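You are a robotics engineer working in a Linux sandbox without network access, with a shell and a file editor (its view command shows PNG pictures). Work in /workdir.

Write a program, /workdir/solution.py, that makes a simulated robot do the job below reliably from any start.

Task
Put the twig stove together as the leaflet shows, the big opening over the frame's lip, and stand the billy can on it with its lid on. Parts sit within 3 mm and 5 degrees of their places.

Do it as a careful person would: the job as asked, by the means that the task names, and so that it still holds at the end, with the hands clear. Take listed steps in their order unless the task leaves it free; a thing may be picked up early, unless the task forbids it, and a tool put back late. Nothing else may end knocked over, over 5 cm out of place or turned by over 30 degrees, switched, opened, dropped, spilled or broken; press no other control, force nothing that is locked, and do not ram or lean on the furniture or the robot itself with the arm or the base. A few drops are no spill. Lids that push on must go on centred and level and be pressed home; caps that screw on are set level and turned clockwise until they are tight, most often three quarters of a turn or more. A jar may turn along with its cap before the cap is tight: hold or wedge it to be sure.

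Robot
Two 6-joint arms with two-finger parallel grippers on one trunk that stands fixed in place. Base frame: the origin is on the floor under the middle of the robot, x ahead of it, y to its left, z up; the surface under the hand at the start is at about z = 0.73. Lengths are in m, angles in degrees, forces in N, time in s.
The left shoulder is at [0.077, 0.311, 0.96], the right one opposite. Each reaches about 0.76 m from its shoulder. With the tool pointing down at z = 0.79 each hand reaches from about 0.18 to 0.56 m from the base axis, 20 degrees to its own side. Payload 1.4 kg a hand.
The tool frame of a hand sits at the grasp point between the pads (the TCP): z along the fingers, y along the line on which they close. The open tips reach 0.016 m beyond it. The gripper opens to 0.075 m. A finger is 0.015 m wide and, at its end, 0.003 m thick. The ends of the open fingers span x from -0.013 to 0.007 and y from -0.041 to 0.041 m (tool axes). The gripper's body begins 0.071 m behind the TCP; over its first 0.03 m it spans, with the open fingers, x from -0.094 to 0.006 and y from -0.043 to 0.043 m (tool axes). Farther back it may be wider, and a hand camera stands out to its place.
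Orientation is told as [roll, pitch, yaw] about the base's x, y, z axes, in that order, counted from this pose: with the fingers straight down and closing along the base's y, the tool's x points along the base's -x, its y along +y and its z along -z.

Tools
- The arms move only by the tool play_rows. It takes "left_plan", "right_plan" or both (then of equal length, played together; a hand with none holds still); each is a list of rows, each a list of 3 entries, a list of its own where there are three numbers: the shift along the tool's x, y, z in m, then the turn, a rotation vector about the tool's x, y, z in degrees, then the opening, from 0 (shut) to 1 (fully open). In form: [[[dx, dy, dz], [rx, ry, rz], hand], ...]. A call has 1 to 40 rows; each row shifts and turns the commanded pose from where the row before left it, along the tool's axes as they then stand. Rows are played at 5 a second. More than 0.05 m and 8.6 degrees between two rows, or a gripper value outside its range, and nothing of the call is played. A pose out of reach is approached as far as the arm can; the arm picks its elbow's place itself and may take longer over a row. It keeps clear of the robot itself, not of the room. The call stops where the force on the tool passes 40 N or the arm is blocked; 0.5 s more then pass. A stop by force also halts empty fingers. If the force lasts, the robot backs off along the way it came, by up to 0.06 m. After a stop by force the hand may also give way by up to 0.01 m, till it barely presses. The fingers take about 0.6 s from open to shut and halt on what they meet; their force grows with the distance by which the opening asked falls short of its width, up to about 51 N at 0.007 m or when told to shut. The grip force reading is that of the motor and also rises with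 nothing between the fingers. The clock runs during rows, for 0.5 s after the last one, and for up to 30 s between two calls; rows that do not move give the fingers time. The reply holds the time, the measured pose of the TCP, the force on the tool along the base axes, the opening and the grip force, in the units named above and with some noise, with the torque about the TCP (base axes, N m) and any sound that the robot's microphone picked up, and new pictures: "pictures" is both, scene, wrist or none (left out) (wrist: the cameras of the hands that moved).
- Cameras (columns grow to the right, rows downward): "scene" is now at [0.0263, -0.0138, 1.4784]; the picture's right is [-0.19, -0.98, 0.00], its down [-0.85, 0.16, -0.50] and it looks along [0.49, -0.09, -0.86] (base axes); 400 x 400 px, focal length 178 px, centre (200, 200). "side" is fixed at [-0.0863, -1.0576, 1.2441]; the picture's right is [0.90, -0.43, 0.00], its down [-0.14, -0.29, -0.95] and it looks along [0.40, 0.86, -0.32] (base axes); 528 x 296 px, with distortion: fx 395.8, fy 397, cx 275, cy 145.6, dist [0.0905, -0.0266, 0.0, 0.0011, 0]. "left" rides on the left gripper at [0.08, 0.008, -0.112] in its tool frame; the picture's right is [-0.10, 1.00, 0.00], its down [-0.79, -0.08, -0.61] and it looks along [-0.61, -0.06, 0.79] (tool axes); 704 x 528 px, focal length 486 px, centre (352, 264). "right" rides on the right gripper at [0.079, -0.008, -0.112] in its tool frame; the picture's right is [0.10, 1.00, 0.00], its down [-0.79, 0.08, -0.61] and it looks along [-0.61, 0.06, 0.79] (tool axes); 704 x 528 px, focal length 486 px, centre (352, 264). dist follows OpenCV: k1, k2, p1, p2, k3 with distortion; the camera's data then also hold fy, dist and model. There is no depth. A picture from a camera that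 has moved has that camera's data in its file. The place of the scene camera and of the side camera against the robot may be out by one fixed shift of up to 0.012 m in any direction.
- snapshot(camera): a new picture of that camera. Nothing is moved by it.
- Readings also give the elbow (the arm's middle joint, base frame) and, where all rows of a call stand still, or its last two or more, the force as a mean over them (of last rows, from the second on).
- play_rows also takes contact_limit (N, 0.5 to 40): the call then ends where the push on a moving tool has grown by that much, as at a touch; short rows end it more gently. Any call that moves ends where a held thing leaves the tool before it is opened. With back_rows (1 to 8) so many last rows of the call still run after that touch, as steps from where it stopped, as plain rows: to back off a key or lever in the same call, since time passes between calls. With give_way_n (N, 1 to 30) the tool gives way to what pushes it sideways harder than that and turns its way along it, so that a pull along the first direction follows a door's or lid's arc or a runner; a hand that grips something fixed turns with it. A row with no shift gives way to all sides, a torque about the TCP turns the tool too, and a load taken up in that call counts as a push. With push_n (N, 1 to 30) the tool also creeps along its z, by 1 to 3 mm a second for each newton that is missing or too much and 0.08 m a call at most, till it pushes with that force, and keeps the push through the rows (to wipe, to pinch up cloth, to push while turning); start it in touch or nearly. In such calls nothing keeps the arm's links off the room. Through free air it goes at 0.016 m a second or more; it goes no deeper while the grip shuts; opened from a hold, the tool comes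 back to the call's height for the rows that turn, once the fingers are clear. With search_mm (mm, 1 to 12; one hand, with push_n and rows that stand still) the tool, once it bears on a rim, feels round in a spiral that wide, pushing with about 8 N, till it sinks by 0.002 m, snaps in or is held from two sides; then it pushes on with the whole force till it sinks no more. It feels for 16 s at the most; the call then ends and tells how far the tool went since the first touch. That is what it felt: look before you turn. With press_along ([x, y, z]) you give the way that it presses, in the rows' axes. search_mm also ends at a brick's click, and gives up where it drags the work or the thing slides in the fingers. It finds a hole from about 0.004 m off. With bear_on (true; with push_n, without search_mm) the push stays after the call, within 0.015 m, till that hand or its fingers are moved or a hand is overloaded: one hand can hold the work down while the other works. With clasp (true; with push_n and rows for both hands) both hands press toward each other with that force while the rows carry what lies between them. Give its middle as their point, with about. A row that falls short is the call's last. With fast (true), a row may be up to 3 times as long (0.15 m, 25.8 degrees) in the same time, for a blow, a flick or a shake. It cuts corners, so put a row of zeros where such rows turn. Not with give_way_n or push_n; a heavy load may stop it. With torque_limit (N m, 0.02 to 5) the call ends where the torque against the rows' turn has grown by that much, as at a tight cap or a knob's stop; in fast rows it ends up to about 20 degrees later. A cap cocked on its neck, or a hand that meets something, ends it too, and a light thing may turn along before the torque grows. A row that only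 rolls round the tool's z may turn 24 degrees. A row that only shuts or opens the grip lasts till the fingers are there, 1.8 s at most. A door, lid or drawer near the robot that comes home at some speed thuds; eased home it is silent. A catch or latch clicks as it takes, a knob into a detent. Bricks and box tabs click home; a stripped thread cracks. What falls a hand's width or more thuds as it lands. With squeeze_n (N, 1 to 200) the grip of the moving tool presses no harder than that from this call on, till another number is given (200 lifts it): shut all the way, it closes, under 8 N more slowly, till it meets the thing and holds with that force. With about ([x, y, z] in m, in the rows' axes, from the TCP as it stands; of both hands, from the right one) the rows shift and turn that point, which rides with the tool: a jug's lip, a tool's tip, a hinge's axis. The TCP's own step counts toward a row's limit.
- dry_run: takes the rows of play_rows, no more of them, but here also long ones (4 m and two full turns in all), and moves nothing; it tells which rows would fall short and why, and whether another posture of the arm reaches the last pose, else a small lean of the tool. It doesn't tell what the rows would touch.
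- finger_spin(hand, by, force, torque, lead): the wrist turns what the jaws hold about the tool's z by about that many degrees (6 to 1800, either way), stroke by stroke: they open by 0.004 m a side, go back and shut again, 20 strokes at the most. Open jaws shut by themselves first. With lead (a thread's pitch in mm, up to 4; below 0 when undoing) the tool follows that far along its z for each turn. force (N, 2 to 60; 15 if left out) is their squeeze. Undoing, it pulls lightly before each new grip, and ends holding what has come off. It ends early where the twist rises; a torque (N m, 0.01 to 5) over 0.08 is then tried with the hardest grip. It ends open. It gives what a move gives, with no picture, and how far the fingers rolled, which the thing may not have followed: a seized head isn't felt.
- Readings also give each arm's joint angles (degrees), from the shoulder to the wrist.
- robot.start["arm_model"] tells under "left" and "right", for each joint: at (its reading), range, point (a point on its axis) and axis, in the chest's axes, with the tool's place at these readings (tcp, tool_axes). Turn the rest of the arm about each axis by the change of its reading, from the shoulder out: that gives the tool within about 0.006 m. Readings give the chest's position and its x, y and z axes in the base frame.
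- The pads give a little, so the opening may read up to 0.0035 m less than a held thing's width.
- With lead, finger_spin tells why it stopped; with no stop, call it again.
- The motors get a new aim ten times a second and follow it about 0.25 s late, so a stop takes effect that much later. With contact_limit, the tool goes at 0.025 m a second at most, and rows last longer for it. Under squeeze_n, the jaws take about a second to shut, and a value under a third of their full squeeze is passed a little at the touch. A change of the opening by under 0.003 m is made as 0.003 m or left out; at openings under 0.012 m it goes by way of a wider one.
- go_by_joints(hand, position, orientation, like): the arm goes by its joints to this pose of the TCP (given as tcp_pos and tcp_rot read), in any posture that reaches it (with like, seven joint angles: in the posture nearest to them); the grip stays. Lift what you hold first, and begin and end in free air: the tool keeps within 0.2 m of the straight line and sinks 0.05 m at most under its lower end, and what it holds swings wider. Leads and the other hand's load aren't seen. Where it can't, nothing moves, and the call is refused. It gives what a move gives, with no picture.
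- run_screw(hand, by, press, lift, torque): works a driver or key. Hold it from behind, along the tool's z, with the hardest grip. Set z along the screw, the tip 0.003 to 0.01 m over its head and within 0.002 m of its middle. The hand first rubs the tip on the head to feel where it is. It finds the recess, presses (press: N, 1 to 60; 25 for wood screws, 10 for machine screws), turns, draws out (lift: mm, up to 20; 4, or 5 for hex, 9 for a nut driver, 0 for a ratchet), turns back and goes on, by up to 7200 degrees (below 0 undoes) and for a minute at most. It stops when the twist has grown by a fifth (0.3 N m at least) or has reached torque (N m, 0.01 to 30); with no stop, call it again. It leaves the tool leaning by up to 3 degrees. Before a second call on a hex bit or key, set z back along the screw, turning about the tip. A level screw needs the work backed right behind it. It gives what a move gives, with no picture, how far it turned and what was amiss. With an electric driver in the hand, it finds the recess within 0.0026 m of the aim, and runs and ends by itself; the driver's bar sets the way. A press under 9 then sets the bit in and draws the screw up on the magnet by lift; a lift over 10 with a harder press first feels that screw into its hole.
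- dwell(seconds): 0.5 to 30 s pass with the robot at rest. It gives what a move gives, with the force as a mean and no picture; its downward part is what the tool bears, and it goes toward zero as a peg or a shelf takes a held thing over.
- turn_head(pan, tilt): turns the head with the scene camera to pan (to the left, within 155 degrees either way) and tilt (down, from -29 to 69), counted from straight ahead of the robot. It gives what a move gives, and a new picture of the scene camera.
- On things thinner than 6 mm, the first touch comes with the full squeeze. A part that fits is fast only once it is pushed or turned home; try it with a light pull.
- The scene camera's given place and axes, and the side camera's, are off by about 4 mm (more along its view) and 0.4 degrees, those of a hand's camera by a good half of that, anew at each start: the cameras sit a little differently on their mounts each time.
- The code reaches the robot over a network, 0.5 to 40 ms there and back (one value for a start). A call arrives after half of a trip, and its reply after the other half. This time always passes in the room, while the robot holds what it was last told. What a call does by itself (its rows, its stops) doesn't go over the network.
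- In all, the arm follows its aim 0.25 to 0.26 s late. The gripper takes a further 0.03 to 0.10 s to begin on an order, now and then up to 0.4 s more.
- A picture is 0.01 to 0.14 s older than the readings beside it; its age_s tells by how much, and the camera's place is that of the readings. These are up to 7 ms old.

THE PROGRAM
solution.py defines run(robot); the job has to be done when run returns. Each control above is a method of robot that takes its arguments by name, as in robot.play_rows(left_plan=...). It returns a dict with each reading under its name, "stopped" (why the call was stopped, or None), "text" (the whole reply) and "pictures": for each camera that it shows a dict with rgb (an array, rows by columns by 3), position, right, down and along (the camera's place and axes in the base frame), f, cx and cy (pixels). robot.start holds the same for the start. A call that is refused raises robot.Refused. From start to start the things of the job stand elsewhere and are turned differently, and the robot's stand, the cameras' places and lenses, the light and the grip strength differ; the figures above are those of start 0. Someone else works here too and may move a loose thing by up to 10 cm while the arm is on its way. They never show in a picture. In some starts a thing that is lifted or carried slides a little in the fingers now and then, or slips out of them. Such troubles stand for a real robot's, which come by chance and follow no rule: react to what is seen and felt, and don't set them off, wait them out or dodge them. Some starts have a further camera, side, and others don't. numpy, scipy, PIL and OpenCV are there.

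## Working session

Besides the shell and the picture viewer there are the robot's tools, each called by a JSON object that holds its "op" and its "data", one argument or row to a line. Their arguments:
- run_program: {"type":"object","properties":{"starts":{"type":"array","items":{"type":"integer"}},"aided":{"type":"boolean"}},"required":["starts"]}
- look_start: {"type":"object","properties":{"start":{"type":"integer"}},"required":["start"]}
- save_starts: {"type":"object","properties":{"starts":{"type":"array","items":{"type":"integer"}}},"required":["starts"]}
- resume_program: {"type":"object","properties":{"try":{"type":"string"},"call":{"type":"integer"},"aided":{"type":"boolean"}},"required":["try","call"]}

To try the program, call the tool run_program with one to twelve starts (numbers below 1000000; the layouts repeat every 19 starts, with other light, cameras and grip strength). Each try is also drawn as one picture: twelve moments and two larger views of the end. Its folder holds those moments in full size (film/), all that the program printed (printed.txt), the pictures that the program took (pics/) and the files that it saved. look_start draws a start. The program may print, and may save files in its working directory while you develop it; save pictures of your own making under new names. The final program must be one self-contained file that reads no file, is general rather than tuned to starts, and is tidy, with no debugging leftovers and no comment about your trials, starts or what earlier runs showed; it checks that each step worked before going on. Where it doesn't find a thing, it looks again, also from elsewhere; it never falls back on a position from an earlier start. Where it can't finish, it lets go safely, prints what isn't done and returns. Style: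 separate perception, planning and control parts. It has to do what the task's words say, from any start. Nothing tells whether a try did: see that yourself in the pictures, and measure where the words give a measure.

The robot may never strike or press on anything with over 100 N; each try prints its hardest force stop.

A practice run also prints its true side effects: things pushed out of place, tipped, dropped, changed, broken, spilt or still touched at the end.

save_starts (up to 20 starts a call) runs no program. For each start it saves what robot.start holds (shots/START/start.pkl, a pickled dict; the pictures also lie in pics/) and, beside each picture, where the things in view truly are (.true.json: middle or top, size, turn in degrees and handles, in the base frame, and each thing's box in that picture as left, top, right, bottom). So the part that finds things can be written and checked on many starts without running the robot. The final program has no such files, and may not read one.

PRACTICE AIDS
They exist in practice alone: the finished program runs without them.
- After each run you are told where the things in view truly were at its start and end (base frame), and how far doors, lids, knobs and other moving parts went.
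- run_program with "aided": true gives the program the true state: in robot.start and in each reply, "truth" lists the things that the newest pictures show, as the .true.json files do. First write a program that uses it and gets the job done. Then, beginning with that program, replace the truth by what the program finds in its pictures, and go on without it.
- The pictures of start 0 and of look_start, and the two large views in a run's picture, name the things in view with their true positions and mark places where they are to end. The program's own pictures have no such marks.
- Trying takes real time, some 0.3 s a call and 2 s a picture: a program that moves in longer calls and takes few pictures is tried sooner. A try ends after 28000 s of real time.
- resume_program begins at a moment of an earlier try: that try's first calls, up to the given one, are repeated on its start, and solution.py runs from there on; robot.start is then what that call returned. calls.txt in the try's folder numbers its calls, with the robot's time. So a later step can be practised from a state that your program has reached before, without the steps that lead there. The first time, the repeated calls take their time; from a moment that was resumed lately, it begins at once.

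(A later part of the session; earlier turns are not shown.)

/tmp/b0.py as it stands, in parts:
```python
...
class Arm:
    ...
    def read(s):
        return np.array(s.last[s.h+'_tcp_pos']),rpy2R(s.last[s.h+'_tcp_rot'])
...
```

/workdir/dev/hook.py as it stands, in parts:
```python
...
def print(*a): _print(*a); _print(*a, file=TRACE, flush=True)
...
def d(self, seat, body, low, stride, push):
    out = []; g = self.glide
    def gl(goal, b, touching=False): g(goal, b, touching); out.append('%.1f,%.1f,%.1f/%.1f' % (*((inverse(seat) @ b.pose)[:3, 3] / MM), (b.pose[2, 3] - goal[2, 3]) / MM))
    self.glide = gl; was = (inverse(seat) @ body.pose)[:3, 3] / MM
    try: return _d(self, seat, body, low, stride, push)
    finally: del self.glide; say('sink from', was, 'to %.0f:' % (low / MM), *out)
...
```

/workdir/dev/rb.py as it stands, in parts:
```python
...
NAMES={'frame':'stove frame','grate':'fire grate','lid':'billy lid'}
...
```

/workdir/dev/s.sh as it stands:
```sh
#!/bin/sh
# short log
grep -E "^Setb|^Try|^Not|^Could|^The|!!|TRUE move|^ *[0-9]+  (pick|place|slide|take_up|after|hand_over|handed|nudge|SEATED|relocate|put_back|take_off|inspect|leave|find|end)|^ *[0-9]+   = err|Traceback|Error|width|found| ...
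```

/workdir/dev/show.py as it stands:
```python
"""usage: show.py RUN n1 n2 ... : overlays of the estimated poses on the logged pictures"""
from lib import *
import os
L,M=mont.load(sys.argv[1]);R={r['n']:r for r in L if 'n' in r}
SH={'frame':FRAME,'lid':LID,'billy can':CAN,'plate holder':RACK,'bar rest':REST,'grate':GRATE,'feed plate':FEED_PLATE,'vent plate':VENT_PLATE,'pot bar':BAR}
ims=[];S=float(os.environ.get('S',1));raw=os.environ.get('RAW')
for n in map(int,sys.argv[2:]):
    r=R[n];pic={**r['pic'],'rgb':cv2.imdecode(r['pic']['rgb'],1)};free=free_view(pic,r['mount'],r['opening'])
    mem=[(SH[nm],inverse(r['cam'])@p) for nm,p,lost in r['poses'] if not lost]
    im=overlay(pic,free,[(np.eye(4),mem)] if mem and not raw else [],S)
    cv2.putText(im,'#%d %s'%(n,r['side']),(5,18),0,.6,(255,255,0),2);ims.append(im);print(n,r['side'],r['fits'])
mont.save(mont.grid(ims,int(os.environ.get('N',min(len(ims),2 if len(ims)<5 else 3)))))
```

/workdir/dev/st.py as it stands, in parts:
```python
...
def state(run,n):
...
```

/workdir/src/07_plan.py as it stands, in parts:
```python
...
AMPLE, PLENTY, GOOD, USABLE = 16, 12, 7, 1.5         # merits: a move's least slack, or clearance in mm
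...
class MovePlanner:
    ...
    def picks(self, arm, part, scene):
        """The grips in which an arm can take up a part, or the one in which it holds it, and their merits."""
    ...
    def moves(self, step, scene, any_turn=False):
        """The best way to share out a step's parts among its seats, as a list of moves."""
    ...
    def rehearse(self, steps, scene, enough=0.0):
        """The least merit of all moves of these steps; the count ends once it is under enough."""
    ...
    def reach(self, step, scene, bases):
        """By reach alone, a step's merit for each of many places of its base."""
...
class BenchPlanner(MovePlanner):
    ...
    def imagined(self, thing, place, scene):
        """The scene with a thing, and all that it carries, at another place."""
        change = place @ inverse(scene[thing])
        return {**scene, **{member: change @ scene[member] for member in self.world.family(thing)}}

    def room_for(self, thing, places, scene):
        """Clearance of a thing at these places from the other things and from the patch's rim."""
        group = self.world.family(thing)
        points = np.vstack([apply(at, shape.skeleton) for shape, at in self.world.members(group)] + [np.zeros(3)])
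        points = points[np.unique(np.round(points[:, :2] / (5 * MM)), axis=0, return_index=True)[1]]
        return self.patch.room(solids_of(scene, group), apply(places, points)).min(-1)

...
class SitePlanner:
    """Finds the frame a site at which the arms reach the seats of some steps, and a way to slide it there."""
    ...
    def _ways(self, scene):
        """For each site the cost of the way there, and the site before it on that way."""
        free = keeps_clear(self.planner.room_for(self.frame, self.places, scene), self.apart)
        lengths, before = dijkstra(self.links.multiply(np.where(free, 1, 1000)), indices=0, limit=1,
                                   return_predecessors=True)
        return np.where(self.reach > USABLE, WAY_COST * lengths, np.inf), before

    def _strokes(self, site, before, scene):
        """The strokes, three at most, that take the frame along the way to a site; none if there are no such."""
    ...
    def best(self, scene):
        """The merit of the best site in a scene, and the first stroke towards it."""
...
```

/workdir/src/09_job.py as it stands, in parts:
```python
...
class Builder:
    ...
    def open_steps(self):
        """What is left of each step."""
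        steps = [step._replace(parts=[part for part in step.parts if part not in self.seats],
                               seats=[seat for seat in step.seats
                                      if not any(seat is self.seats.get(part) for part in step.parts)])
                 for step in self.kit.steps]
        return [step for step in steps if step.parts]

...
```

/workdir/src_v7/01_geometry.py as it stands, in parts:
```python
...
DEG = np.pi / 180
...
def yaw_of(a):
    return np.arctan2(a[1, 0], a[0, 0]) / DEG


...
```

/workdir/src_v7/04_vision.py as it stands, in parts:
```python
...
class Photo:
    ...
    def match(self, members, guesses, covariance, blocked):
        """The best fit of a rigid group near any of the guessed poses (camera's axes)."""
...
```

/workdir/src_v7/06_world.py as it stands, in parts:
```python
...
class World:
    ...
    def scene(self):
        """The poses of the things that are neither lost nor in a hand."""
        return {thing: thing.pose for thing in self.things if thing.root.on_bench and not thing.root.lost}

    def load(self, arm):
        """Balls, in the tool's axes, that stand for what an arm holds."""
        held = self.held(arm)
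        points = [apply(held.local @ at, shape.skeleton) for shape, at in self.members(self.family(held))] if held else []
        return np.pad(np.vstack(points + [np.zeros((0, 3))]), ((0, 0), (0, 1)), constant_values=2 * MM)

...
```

```bash
cd /workdir/dev; for s in 62 65 73; do echo == $s; grep -B5 "does not reach" /workdir/runs/033_start$s/trace.txt | cut -c1-170 | head -20; done; echo == 72;  grep -B8 -A6 "^Setback" /workdir/runs/033_start72/trace.txt | cut -c1-250
```

```text
== 62
1491    !! rebase [-0.   3.2 -5.5  5.3 -0.2 -0.1]
1494    settle 3 moves -> 6.0
1498    #98 l frame*:0.89n1107 d1.1,0.1 | frame:0.91n392 d0.4,0.1 | can:0.81n287 d1.7,0.8 | rest:0.94n146 d0.2,0.0
1502    #99 r can:0.90n170 d0.1,0.2
1502    = err [ 2.6 -2.4 15.8] [-1.  -0.8  0.7] TRUE [ 0.8 -3.4 15. ] yaw 2 tilt 1 [0, 0]
Setback: the right arm does not reach that far.
--
1661  place right billy can  at[  0.   0. 128.]
1661   hover right tilt52 13.5 0.0
1705   #112 l frame*:0.88n1416 d1.1,0.1 | frame:0.89n465 d0.8,0.2 | can:0.81n330 d3.5,4.6 | lid:0.85n46 d3.5,0.7 | holder:0.98n41 d2.3,0.4 | rest:0.96n97 d1.2,0.2
1705   = err [ 3.2  4.4 14.2] [-1.5  0.5  3.3] TRUE [ 3.3  5.9 14. ] yaw 3 tilt 2 [0, 0]
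1705   align right billy can frame at[  0.   0. 128.] 1.5
Setback: the right arm does not reach that far.
--
1838   hover right tilt51 13.5 0.0
1883   #122 l frame*:0.85n1376 d0.9,0.1 | frame:0.84n353 d0.8,0.1 | can:0.76n267 d2.6,7.8 | lid:0.69n164 d2.4,0.2 | holder:1.00n62 d0.6,0.1 | rest:0.94n50 d0.1,0.0
1885   #123 r can:0.91n168 d2.3,0.4
1885   = err [ 6.3  6.3 27.2] [-0.7 -0.1  7.9] TRUE [ 6.2  6.2 26. ] yaw 9 tilt 1 [0, 0]
1885   align right billy can frame at[  0.   0. 128.] 1.5
Setback: the right arm does not reach that far.
== 65
1568    sink from [ 0.7 -2.2  1.6] to 4:
1571    settle 2 moves -> 0.5
1576    #109 l frame*:0.73n1315 d0.1,0.0 | frame:0.77n385 d0.3,0.1 | can:0.87n256 d0.9,0.2 | holder:1.00n35 d0.1,0.0 | rest:0.96n110 d0.2,0.0
1578    #110 r can:0.82n192 d0.1,0.2 | holder:0.93n37 d0.5,0.1
1578    = err [0.9 0.4 3.6] [-0.  -0.2 -0.1] TRUE [ 1.2 -0.3  3. ] yaw 0 tilt 0 [0, 0]
Setback: the right arm does not reach that far.
== 73
1885    #115 r can:0.63n205 d5.4,2.7 | frame*:0.72n48 d3.0,0.1 | holder:0.88n152 d7.6,1.5
1888    !! rebase [-0.1  4.1 -6.   4.4  0.  -0.1]
1889    !! rebase [ 0.  -3.4  4.8 -3.7 -0.   0. ]
1891    settle 6 moves -> 1.2
1893    #116 r can:0.72n220 d8.6,0.4 | frame*:0.78n212 d10.9,0.4 | holder:0.91n161 d11.0,0.6
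Setback: the right arm does not reach that far.
== 72
1857    #77 l frame*:0.81n656 d0.4,0.0 | plate:0.75n137 d0.0,0.0 | lid:0.76n211 d0.7,0.1 | can:0.72n107 d0.3,0.1 | rest*:0.71n191 d0.1,0.0
1859    settle 1 moves -> 1.2
1862    #78 l frame*:0.81n499 d0.1,0.0 | plate:0.74n122 d0.0,0.0 | lid:0.77n213 d0.7,0.0 | can:0.75n86 d0.4,0.1 | rest*:0.69n228 d0.0,0.0
1864    arrive True [-0.5 -0.3 -0.9]
1866    width 2.1
1881   TRUE move of stove frame [ -2. -65.   0.] 142.0
1881   TEXT t: 762.6 / left_tcp_pos: [0.5242, -0.0346, 0.8343] / left_tcp_rot: [0.5, -34.8, -42.1] / left_contact_force: [1.5, -0.8, 2.1] / left_moment: [-0.02, 0.29, -0.02] / left_grip_width: 0.0021 / left_grip_force: 55.7 / left_joint angles: [35.2
1881   !! stopped in row 21 (left hand): the force on the tool passed its limit at 40 N (the readings are from after the stop); the commanded pose is now the measured one []
Setback: the left arm was stopped (stopped in row 21 (left hand): the force on the tool passed its limit at 40 N (the readings are from after the stop); the commanded pose is now the measured one).
1885  relocate frame 
1893   #79 l frame*:0.78n1765 d3.0,0.1 | frame:0.88n462 d1.9,0.2 | can:0.87n250 d2.2,0.7 | holder*:0.99n211 d0.5,0.1 | rest*:0.92n146 d0.3,0.0
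1893  pick left feed plate tilt43
1893   grasp left feed plate tilt43
1893    hover left tilt43 30.0 320.0
1899    #80 l holder*:0.72n117 d0.9,0.1 | plate:0.77n115 d0.0,0.0 | frame*:0.87n945 d0.5,0.0 | lid:0.89n163 d0.4,0.0 | rest*:0.79n310 d0.2,0.0
```

```bash
cd /workdir/dev; S=1 python3 show.py 033_start67 84 85 86 87 89 90 | cut -c1-100; cp /workdir/v/a.png /workdir/v/b.png;  ./s.sh 033_start62 120 | grep -v "find \|width" | sed -n '/pot bar  at/,$p' | tail -48
```

```text
84 left ['can:0.83n284 d12.1,10.9', 'lid:0.87n84 d1.9,0.2']
85 left ['can:0.87n290 d1.8,0.4', 'can:0.49n54 (120.4)', 'can:0.80n327 d0.4,0.2']
86 left ['can:0.68n330 d2.1,5.0', 'can:0.45n56 (None)']
87 left ['can:0.71n313 d3.6,3.5', 'can:0.39n44 (None)']
89 left ['can:0.69n313 d2.0,0.5', 'can:0.51n40 (-48.7)', 'can:0.77n298 d0.7,1.1']
90 left ['can:0.74n324 d1.7,0.1', 'can:0.51n54 (1.3)']
1988  place right billy can  at[  0.   0. 128.]
2030   = err [ 2.2  4.9 26.6] [-0.2 -0.2  3.2] TRUE [ 2.1  5.2 26. ] yaw 3 tilt 0 [0, 0]
Setback: the right arm does not reach that far.
2037  put_back right
2073  relocate billy can 
2085  slide billy can by right/billy can m16 d[0. 0.] r-30
2108  relocate billy can 
2127  pick right billy can tilt50
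2143  put_back right
2157  relocate billy can 
2169  slide billy can by right/billy can m16 d[0. 0.] r-30
2191  relocate billy can 
2204  pick right billy can tilt50
2221  place right billy can  at[  0.   0. 128.]
2256   = err [ 2.2  7.2 24.1] [1.7 0.2 4. ] TRUE [ 2.4  5.5 23. ] yaw 5 tilt 2 [0, 0]
Setback: the right arm does not reach that far.
2321  pick left billy can tilt20
2349  place left billy can  at[  0.   0. 128.]
2406   = err [-1.1 -0.7  0.3] [-0.   0.2 -0.2] TRUE [-1.6 -0.4  0. ] yaw 1 tilt 0 [7, 0]
2406  inspect
2443   = err [-1.  -0.8  0.6] [-0.2 -0.   0.2] TRUE [-1.6 -0.4  0. ] yaw 1 tilt 0 [7, 0]
2443  pick right lid tilt36
2458  place right lid  at[ 0.  0. 61.]
2517   = err [-0.3 -0.2 -0.4] [ 0.   0.3 -0. ] TRUE [ 0.4 -0.6  0. ] yaw -88 tilt 0 [7, 0]
2517  inspect
2551   = err [ 0.4 -0.6  0.1] [-0.   0.2  0. ] TRUE [-0.4 -0.6  0. ] yaw 32 tilt 0 [7, 0]
2551  take_off lid
2573  put_back left
2596  relocate lid 
2600  take_off billy can
2614  put_back left
2634  relocate billy can 
2644  pick left pot bar tilt36
2660  place left pot bar  at[  0. -24. 104.]
2710   = err [-0.7 -0.2  0.1] [0.5 0.1 0. ] TRUE [-0.5 -0.1  0. ] yaw 0 tilt 0 
2711  pick left billy can tilt20
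2728  place left billy can  at[  0.   0. 128.]
2782   = err [ 0.6 -1.1  0. ] [ 0.   0.1 -0. ] TRUE [ 0.4 -0.9  0. ] yaw 1 tilt 0 [0, 0]
2782  inspect
2804   = err [ 0.5 -1.1  0.2] [ 0.  -0.   0.3] TRUE [ 0.4 -0.9  0. ] yaw 1 tilt 0 [0, 0]
2805  pick left lid tilt28
2822  place left lid  at[ 0.  0. 61.]
2867   = err [ 0.5  0.3 -0.7] [ 0.  0. -0.] TRUE [1.1 0.1 0. ] yaw -89 tilt 0 [3, 0]
2867  inspect
2887   = err [ 1.   0.4 -0.7] [-0.3  0.2  0. ] TRUE [ 0.6 -0.9  0. ] yaw 31 tilt 0 [3, 0]
2887  leave
The stove is built.
2893  end
```

View /workdir/v/b.png

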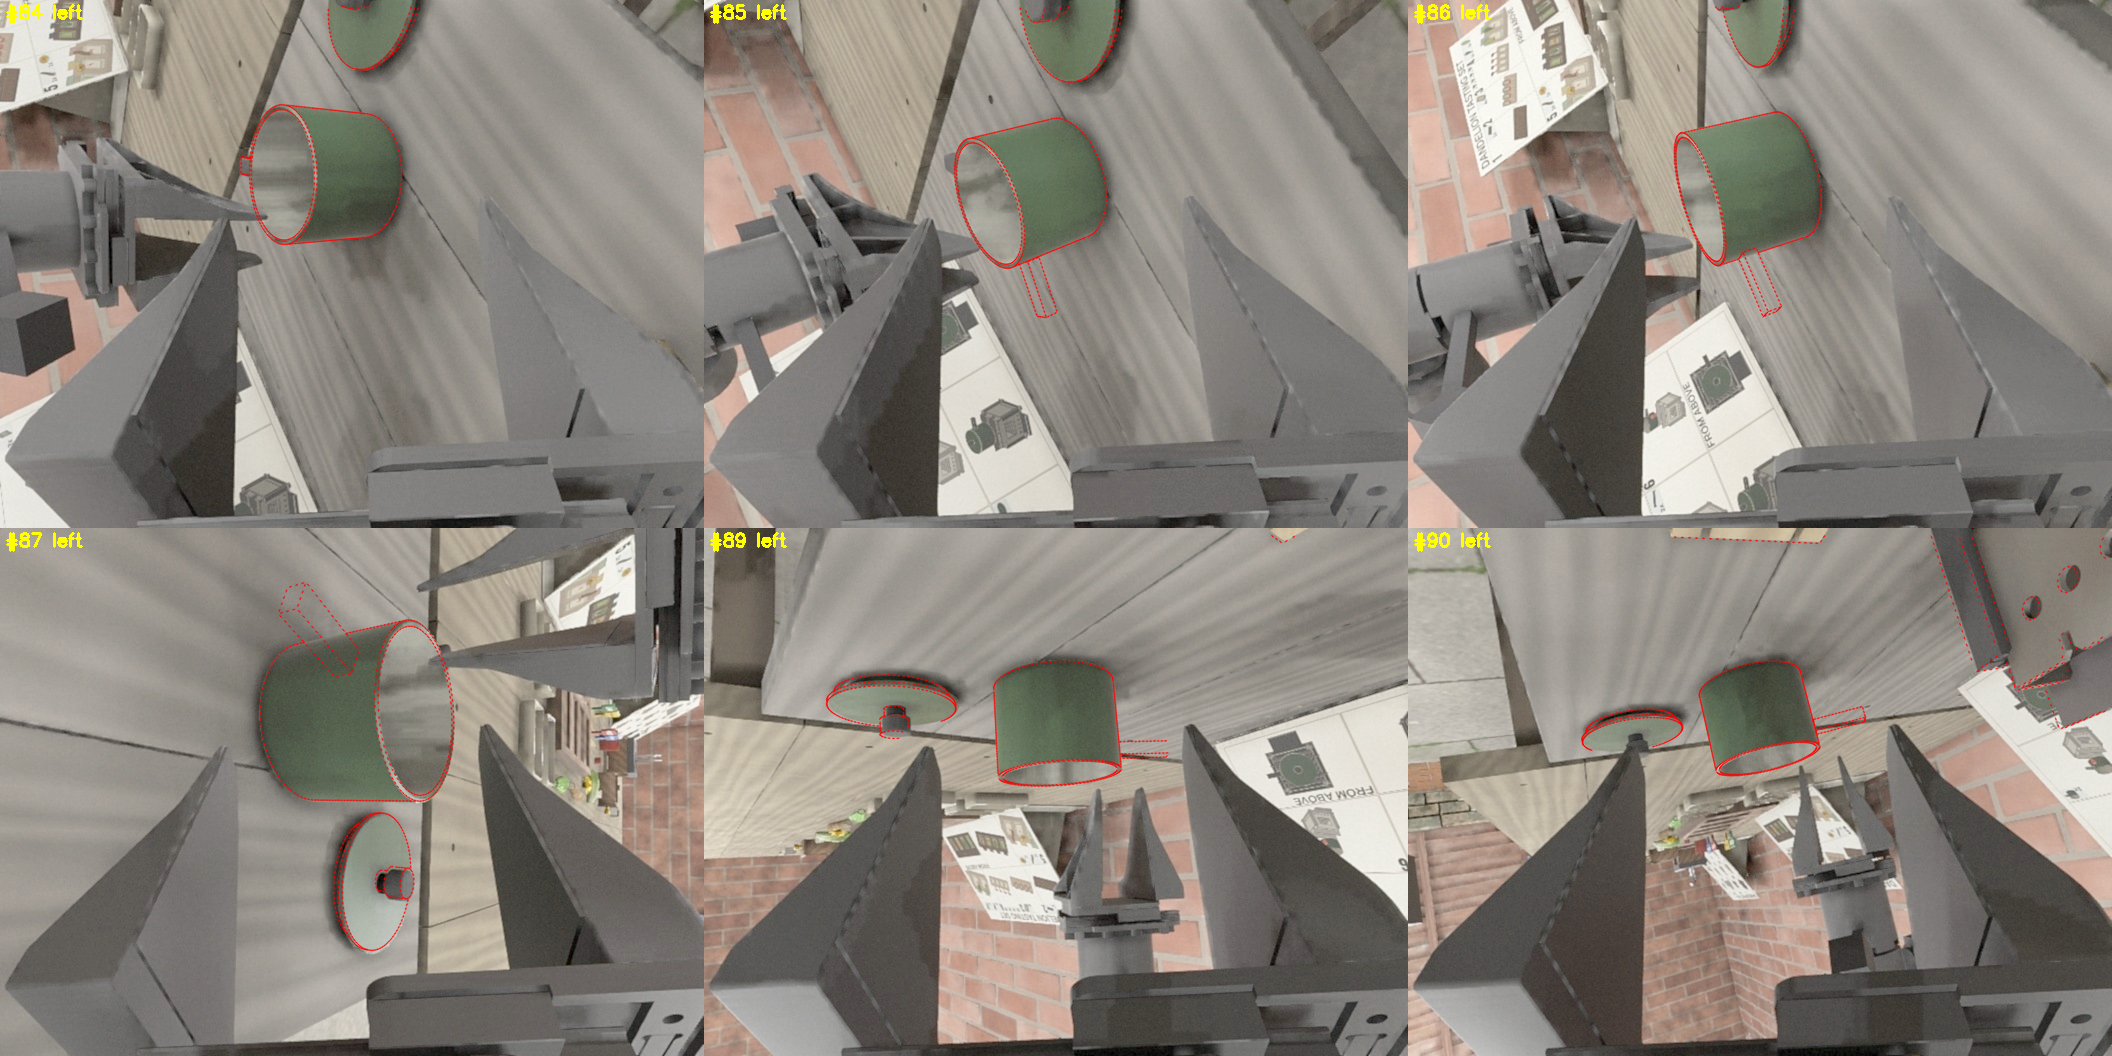

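```bash
cd /workdir/dev; cat > t4.py <<'E'
from rb import *
import re,os
out={'frame':[[],[]],'can':[[],[]]}
for run in sorted(os.listdir('/workdir/runs')):
    if run[:3] not in('032','033','021','020') or not os.path.exists(f'/workdir/runs/{run}/log.pkl'): continue
    L,M=mont.load(run)
    for r in L:
        for f in r.get('fits',[]):
            m=re.match(r'(frame|can):([\d.]+)n(\d+) \((-?[\d.]+)\)',f)
            if not m or f'#{r["n"]} {r["side"][0]} mark_turn {f}' not in open(f'/workdir/runs/{run}/trace.txt').read(): continue
            nm='frame' if m[1]=='frame' else 'billy can';p=[p for n,p,l in r['poses'] if n==nm][0]
            c=[x for x in r['truth'] or [] if x['name']==NAMES.get(nm,nm)]
            if not c: continue
            e=(yaw_of(p)-c[0]['yaw']+180)%360-180
            out[m[1]][int(abs(e)>8)].append((float(m[2]),int(m[3]),round(e,1)))
for k,(g,b) in out.items():
    print(k,'good',len(g),sorted(g)[:14],'yaw err',np.percentile(np.abs([x[2] for x in g]),[50,90,100]));print('   bad',sorted(b))
E
python3 t4.py; grep -n "^ *[0-9]*  pick right billy\|^ *[0-9]*  slide billy" -A3 /workdir/runs/033_start62/trace.txt | grep "#\|pick\|slide" | cut -c1-110 | head -30; tail -5 /workdir/runs/033_start66/trace.txt | cut -c1-100; grep "#" /workdir/runs/033_start66/trace.txt | tail -1 | cut -c1-60; grep "#" /workdir/runs/033_start91/trace.txt | tail -1 | cut -c1-60
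```

```text
frame good 91 [(0.53, 70, np.float64(-1.3)), (0.55, 57, np.float64(-0.7)), (0.55, 61, np.float64(0.3)), (0.58, 93, np.float64(0.1)), (0.59, 81, np.float64(-1.4)), (0.62, 61, np.float64(1.1)), (0.63, 65, np.float64(0.2)), (0.64, 62, np.float64(-0.2)), (0.64, 93, np.float64(0.3)), (0.65, 51, np.float64(2.4)), (0.65, 71, np.float64(0.6)), (0.65, 81, np.float64(0.4)), (0.66, 29, np.float64(-0.2)), (0.67, 64, np.float64(-0.4))] yaw err [0.7 2.3 3.7]
   bad []
can good 181 [(0.53, 64, np.float64(-3.0)), (0.55, 63, np.float64(0.3)), (0.56, 39, np.float64(0.6)), (0.56, 63, np.float64(-0.6)), (0.57, 59, np.float64(0.6)), (0.57, 61, np.float64(-0.7)), (0.58, 56, np.float64(0.7)), (0.58, 58, np.float64(-0.8)), (0.58, 60, np.float64(-0.2)), (0.59, 56, np.float64(1.9)), (0.59, 56, np.float64(2.0)), (0.59, 60, np.float64(0.4)), (0.59, 62, np.float64(1.2)), (0.59, 63, np.float64(0.4))] yaw err [1.  2.4 4.9]
   bad [(0.49, 54, np.float64(119.7)), (0.51, 40, np.float64(76.3)), (0.51, 54, np.float64(76.3)), (0.68, 49, np.float64(-128.1)), (0.7, 48, np.float64(54.4)), (0.75, 57, np.float64(-103.4))]
266:1334  slide billy can by right/billy can m16 d[ 0. 40.] r-60
269-1344    #87 r can:0.95n215 d0.9,0.2 | frame*:0.92n135 d0.3,0.0 | lid:0.88n96 d1.0,0.1
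281:1400  pick right billy can tilt50
284-1408    #93 r can:0.73n195 d1.4,0.1 | frame*:0.91n416 d0.5,0.0 | holder:0.90n81 d0.7,0.1
309:1561  slide billy can by right/billy can m16 d[0. 0.] r-30
312-1572    #102 r can:0.88n297 d1.4,0.9 | frame*:0.85n140 d0.5,0.1 | lid:0.89n128 d0.8,0.1
325:1642  pick right billy can tilt50
328-1647    #109 r can:0.74n195 d0.8,0.4 | frame*:0.87n575 d0.4,0.0 | holder:0.91n91 d0.4,0.0
346:1769  slide billy can by right/billy can m16 d[0. 0.] r-30
349-1784    #115 r can:0.94n307 d1.8,0.6 | frame*:0.91n128 d0.6,0.1 | lid:0.90n125 d0.5,0.1
359:1818  pick right billy can tilt50
362-1824    #119 r can:0.76n195 d2.4,0.3 | frame*:0.90n484 d0.4,0.0 | holder:0.89n91 d0.3,0.0
382:1931  slide billy can by right/billy can m16 d[0. 0.] r-30
385-1941    #126 r can:0.93n303 d1.3,1.0 | frame*:0.87n128 d0.3,0.0 | lid:0.90n126 d0.3,0.0
395:1972  pick right billy can tilt50
398-1976    #130 r can:0.84n180 d1.8,0.1 | frame*:0.89n580 d0.6,0.1 | holder:0.88n90 d0.6,0.1
422:2085  slide billy can by right/billy can m16 d[0. 0.] r-30
425-2094    #139 r can:0.90n302 d1.4,0.6 | frame*:0.87n134 d0.2,0.0 | lid:0.89n117 d0.7,0.1
434:2127  pick right billy can tilt50
437-2131    #143 r can:0.80n193 d1.7,0.2 | frame*:0.89n538 d0.3,0.0 | holder:0.93n91 d0.3,0.0
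450:2169  slide billy can by right/billy can m16 d[0. 0.] r-30
453-2177    #148 r can:0.93n281 d2.3,0.9 | frame*:0.91n102 d0.2,0.0 | lid:0.92n69 d0.6,0.1
463:2204  pick right billy can tilt50
466-2209    #152 r can:0.89n159 d1.9,0.3 | frame*:0.89n694 d0.7,0.1 | holder:0.95n81 d0.8,0.1
Setback: no arm can take the vent plate to its place.
Setback: no arm can take the vent plate to its place.
2238  leave
Not done; not in place: vent plate, vent plate, vent plate, feed plate, pot bar, pot bar, billy can,
2260  end
 529   #26 r frame*:0.83n1372 d0.0,0.0 | frame:0.82n620 d0.1
1656   #45 r frame*:0.85n336 d0.4,0.0 | frame:0.98n118 d0.5,
```

```bash
cd /workdir/dev; ./s.sh 033_start72 130 | grep -v "find \|width" | head -40; S=1 python3 show.py 033_start72 78 79 | cut -c1-50
```

```text
 310  slide bar rest by right/pot bar m11 d[-34.9   3. ] r-0
 352   TRUE move of bar rest [-32.   4.   0.] -97.0
 354   TRUE move of bar rest [-5.  0.  0.] -97.0
 360  relocate bar rest 
 454  slide frame by right/frame m12 d[-112.    0.] r60
 497   TRUE move of stove frame [-94.  -9.   0.] -11.0
 502   TRUE move of stove frame [-3. -1.  0.] -11.0
 506  relocate frame 
 543  pick right grate tilt36
 566  place right grate  at[ 0.  0. 12.]
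 647   = err [-0.5 -0.8  0.4] [-0.1  0.   0.2] TRUE [-0.3 -1.4  0.2] yaw 0 tilt 0 
 688  slide frame by right/frame m14 d[28. 84.] r24
 731   TRUE move of stove frame [39. 65.  0.] 10.0
 734   TRUE move of stove frame [ 1. 13.  0.] 12.0
 742  relocate frame 
 799  slide frame by right/frame m14 d[-14.   0.] r0
 833   TRUE move of stove frame [-3. -2.  0.] 11.0
 837   TRUE move of stove frame [-6. -2.  0.] 11.0
 847  relocate frame 
 909  slide frame by right/frame m7 d[14.  0.] r72
 950   TRUE move of stove frame [31. -1.  0.] 80.0
 954   TRUE move of stove frame [3. 5. 0.] 81.0
 964  relocate frame 
1034  slide frame by left/frame m13 d[-14.  28.] r24
1073   TRUE move of stove frame [-9. 24.  0.] 101.0
1076   TRUE move of stove frame [-4.  5.  0.] 103.0
1079   TRUE move of stove frame [-2.  2.  0.] 104.0
1084  relocate frame 
1153  pick left vent plate tilt28
1198  place left vent plate  at[52. -0. 12.]
1407   = err [ 0.7 -0.3 -0.1] [-0.1 -0.2 -0.1] TRUE [ 0.  -0.1  0. ] yaw 0 tilt 0 
1408  pick left vent plate tilt50
1444  place left vent plate  at[-52.   0.  12.]
1561   = err [ 0.3 -0.3 -0.4] [-0.1  0.2  0. ] TRUE [-0.2 -0.2  0. ] yaw 0 tilt 0 
1561  pick left vent plate tilt36
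1594  place left vent plate  at[ 0. 52. 12.]
1699   = err [-0.1 -0.   0.4] [-0.1 -0.1  0.1] TRUE [-0.9  0.1  0. ] yaw 0 tilt 0 
1837  slide frame by left/vent plate m10 d[  0. -98.] r36
1881   TRUE move of stove frame [ -2. -65.   0.] 142.0
1881   TEXT t: 762.6 / left_tcp_pos: [0.5242, -0.0346, 0.8343] / left_tcp_rot: [0.5, -34.8, -42.1] / left_contact_force: [1.5, -0.
78 left ['frame*:0.81n499 d0.1,0.0', 'plate:0.74n1
79 left ['frame*:0.78n1765 d3.0,0.1', 'frame:0.88n
```

View /workdir/v/a.png

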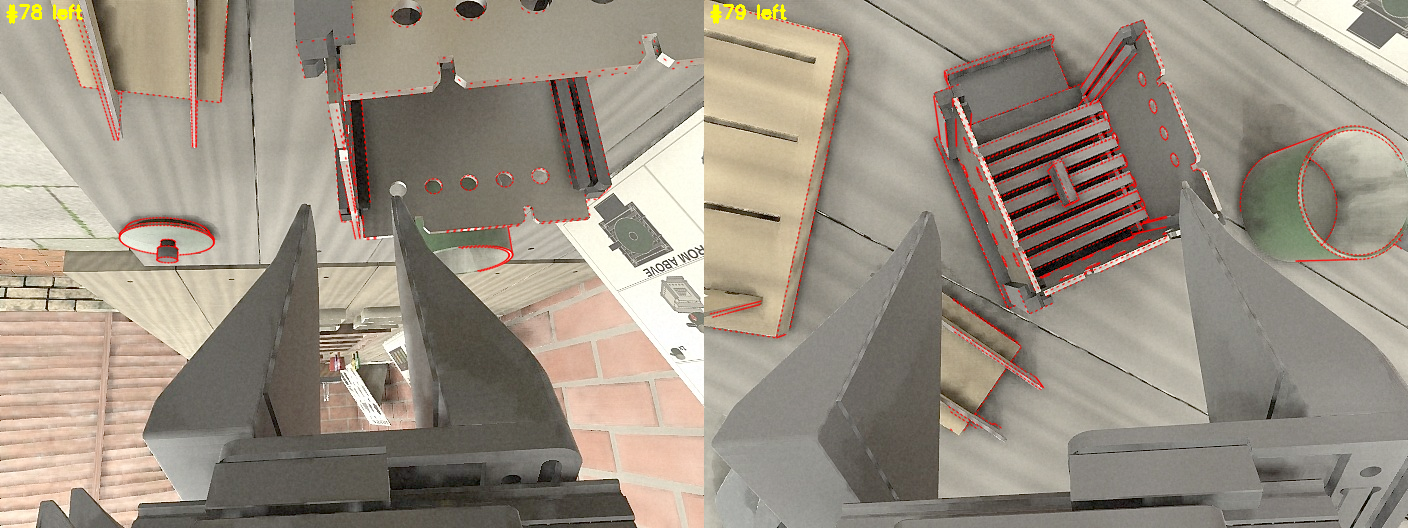

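```bash
cd /workdir/dev; cat > t5.py <<'E'
from st import *
B,r=state(sys.argv[1],int(sys.argv[2]));K=B.kit;P=B.planner;sc=B.world.scene();steps=B.open_steps()
print([(p.name) for p in B.seats], sc[K.frame][:2,3], yaw_of(sc[K.frame]))
for ahead in (steps,steps[:1]):
    t=time.time();print('now',P.rehearse(ahead,sc), [(round(m.merit,1),m.arm.side) for m in P.moves(steps[0],sc)])
    S=SitePlanner(P,K.frame,ahead,sc);costs,before=S._ways(sc)
    print('sites',len(S.places),'reach ok',(S.reach>USABLE).sum(),'open',np.isfinite(costs).sum(),'room0',P.room_for(K.frame,S.places[:1],sc))
    for k in np.argsort(costs-S.reach)[:8]:
        ex=P.rehearse(ahead,P.imagined(K.frame,S.places[k],sc),0);print('  ',S.places[k][:2,3],round(yaw_of(S.places[k])),'reach %.1f cost %.1f exact %.1f'%(S.reach[k],costs[k],ex),len(S._strokes(k,before,sc)) if np.isfinite(costs[k]) else None)
    m,s=S.best(sc);print('best',m,s and s.goal[:2,3],time.time()-t)
for a in B.world.arms:
    print(a.side,'frame picks',np.sort(P.picks(a,K.frame,sc)[1])[::-1][:8].round(), [np.sort(P.picks(a,p,sc)[1])[::-1][:6].round() for p in steps[0].parts], 'errors',(a.errors[:12]/DEG).round(1))
E
export OMP_NUM_THREADS=1; (python3 t5.py 033_start91 45 > o1.txt 2>&1 &); python3 t5.py 033_start66 26; sleep 5; cat o1.txt
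```

```text
['grate'] [0.5526 0.0315] -87.58120890260983
now -9.256036090182375 [(np.float64(-13.8), 'left'), (np.float64(-13.7), 'left'), (np.float64(2.8), 'left')]
sites 8437 reach ok 6217 open 0 room0 [-0.0181]
   [0.5526 0.0315] -88 reach -0.7 cost inf exact -9.3 None
   [ 0.4266 -0.2345] 128 reach -1.0 cost inf exact -63.8 None
   [ 0.4266 -0.2345] 140 reach -1.0 cost inf exact -51.8 None
   [ 0.4266 -0.2345] 152 reach -1.0 cost inf exact -62.7 None
   [ 0.4266 -0.2345] 164 reach -1.0 cost inf exact -76.4 None
   [ 0.4266 -0.2345] -148 reach -1.0 cost inf exact -55.5 None
   [ 0.4266 -0.2345] -136 reach -1.0 cost inf exact -44.7 None
   [ 0.4266 -0.2345] -124 reach -1.0 cost inf exact -56.2 None
best -100 None 8.256053447723389
now -9.256036090182375 [(np.float64(-13.8), 'left'), (np.float64(-13.7), 'left'), (np.float64(2.8), 'left')]
sites 8437 reach ok 6217 open 0 room0 [-0.0181]
   [0.5526 0.0315] -88 reach -0.7 cost inf exact -9.3 None
   [ 0.4266 -0.2345] 128 reach -1.0 cost inf exact -63.8 None
   [ 0.4266 -0.2345] 140 reach -1.0 cost inf exact -51.8 None
   [ 0.4266 -0.2345] 152 reach -1.0 cost inf exact -62.7 None
   [ 0.4266 -0.2345] 164 reach -1.0 cost inf exact -76.4 None
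   [ 0.4266 -0.2345] -148 reach -1.0 cost inf exact -55.5 None
   [ 0.4266 -0.2345] -136 reach -1.0 cost inf exact -44.7 None
   [ 0.4266 -0.2345] -124 reach -1.0 cost inf exact -56.2 None
best -100 None 7.843946695327759
left frame picks [15. 14. 14. 14. 14. 13. 13. 12.] [array([16., 16., 16., 16., 16., 16.]), array([16., 16., 16., 16., 16., 16.]), array([16., 15., 14., 14., 12., 12.])] errors [-0.4 -0.  -0.4 -0.1 -1.7 -1.   0.   0.4  1.2  5.   4.6  0. ]
right frame picks [15. 14. 14. 13. 13. 12. 12. 11.] [array([11., 10.,  5.,  4.,  4.]), array([], dtype=float64), array([], dtype=float64)] errors [-0.8 -1.   0.4  1.6 -1.9  2.2  0.   0.8  2.6  4.3  4.9  0. ]
['grate', 'vent plate', 'vent plate'] [ 0.5592 -0.0242] -36.80344537589198
now -20.71984434670673 [(np.float64(-32.9), 'left')]
sites 11584 reach ok 2169 open 0 room0 [0.0116]
   [ 0.5592 -0.0242] -37 reach -0.6 cost inf exact -20.7 None
   [ 0.4192 -0.2622] -169 reach -1.0 cost inf exact -67.4 None
   [ 0.4192 -0.2622] -157 reach -1.0 cost inf exact -56.2 None
   [ 0.4192 -0.2622] 95 reach -1.0 cost inf exact -100.0 None
   [ 0.4192 -0.2622] 107 reach -1.0 cost inf exact -100.0 None
   [ 0.4332 -0.2622] -169 reach -1.0 cost inf exact -73.2 None
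   [ 0.4332 -0.2622] 95 reach -1.0 cost inf exact -100.0 None
   [ 0.4332 -0.2622] 107 reach -1.0 cost inf exact -100.0 None
best -100 None 3.3145291805267334
now -20.71984434670673 [(np.float64(-32.9), 'left')]
sites 11584 reach ok 2192 open 0 room0 [0.0116]
   [ 0.5592 -0.0242] -37 reach -0.6 cost inf exact -20.7 None
   [ 0.4192 -0.2622] -169 reach -1.0 cost inf exact -67.4 None
   [ 0.4192 -0.2622] -157 reach -1.0 cost inf exact -56.2 None
   [ 0.4192 -0.2622] 95 reach -1.0 cost inf exact -100.0 None
   [ 0.4192 -0.2622] 107 reach -1.0 cost inf exact -100.0 None
   [ 0.4332 -0.2622] -169 reach -1.0 cost inf exact -73.2 None
   [ 0.4332 -0.2622] 95 reach -1.0 cost inf exact -100.0 None
   [ 0.4332 -0.2622] 107 reach -1.0 cost inf exact -100.0 None
best -100 None 2.665515899658203
left frame picks [14. 13. 12. 11. 10.  9.  4.  4.] [array([12., 12., 11., 11., 10.,  8.])] errors [-0.7 -0.8  0.6 -0.4  2.5  2.8  0.   0.9  0.4  4.6  1.3  0. ]
right frame picks [15. 15. 14. 14. 14. 13. 13. 13.] [array([], dtype=float64)] errors [ 0.6 -0.3 -0.1  0.7 -2.6 -2.   0.   0.8  0.3  4.5  5.6  0. ]
```

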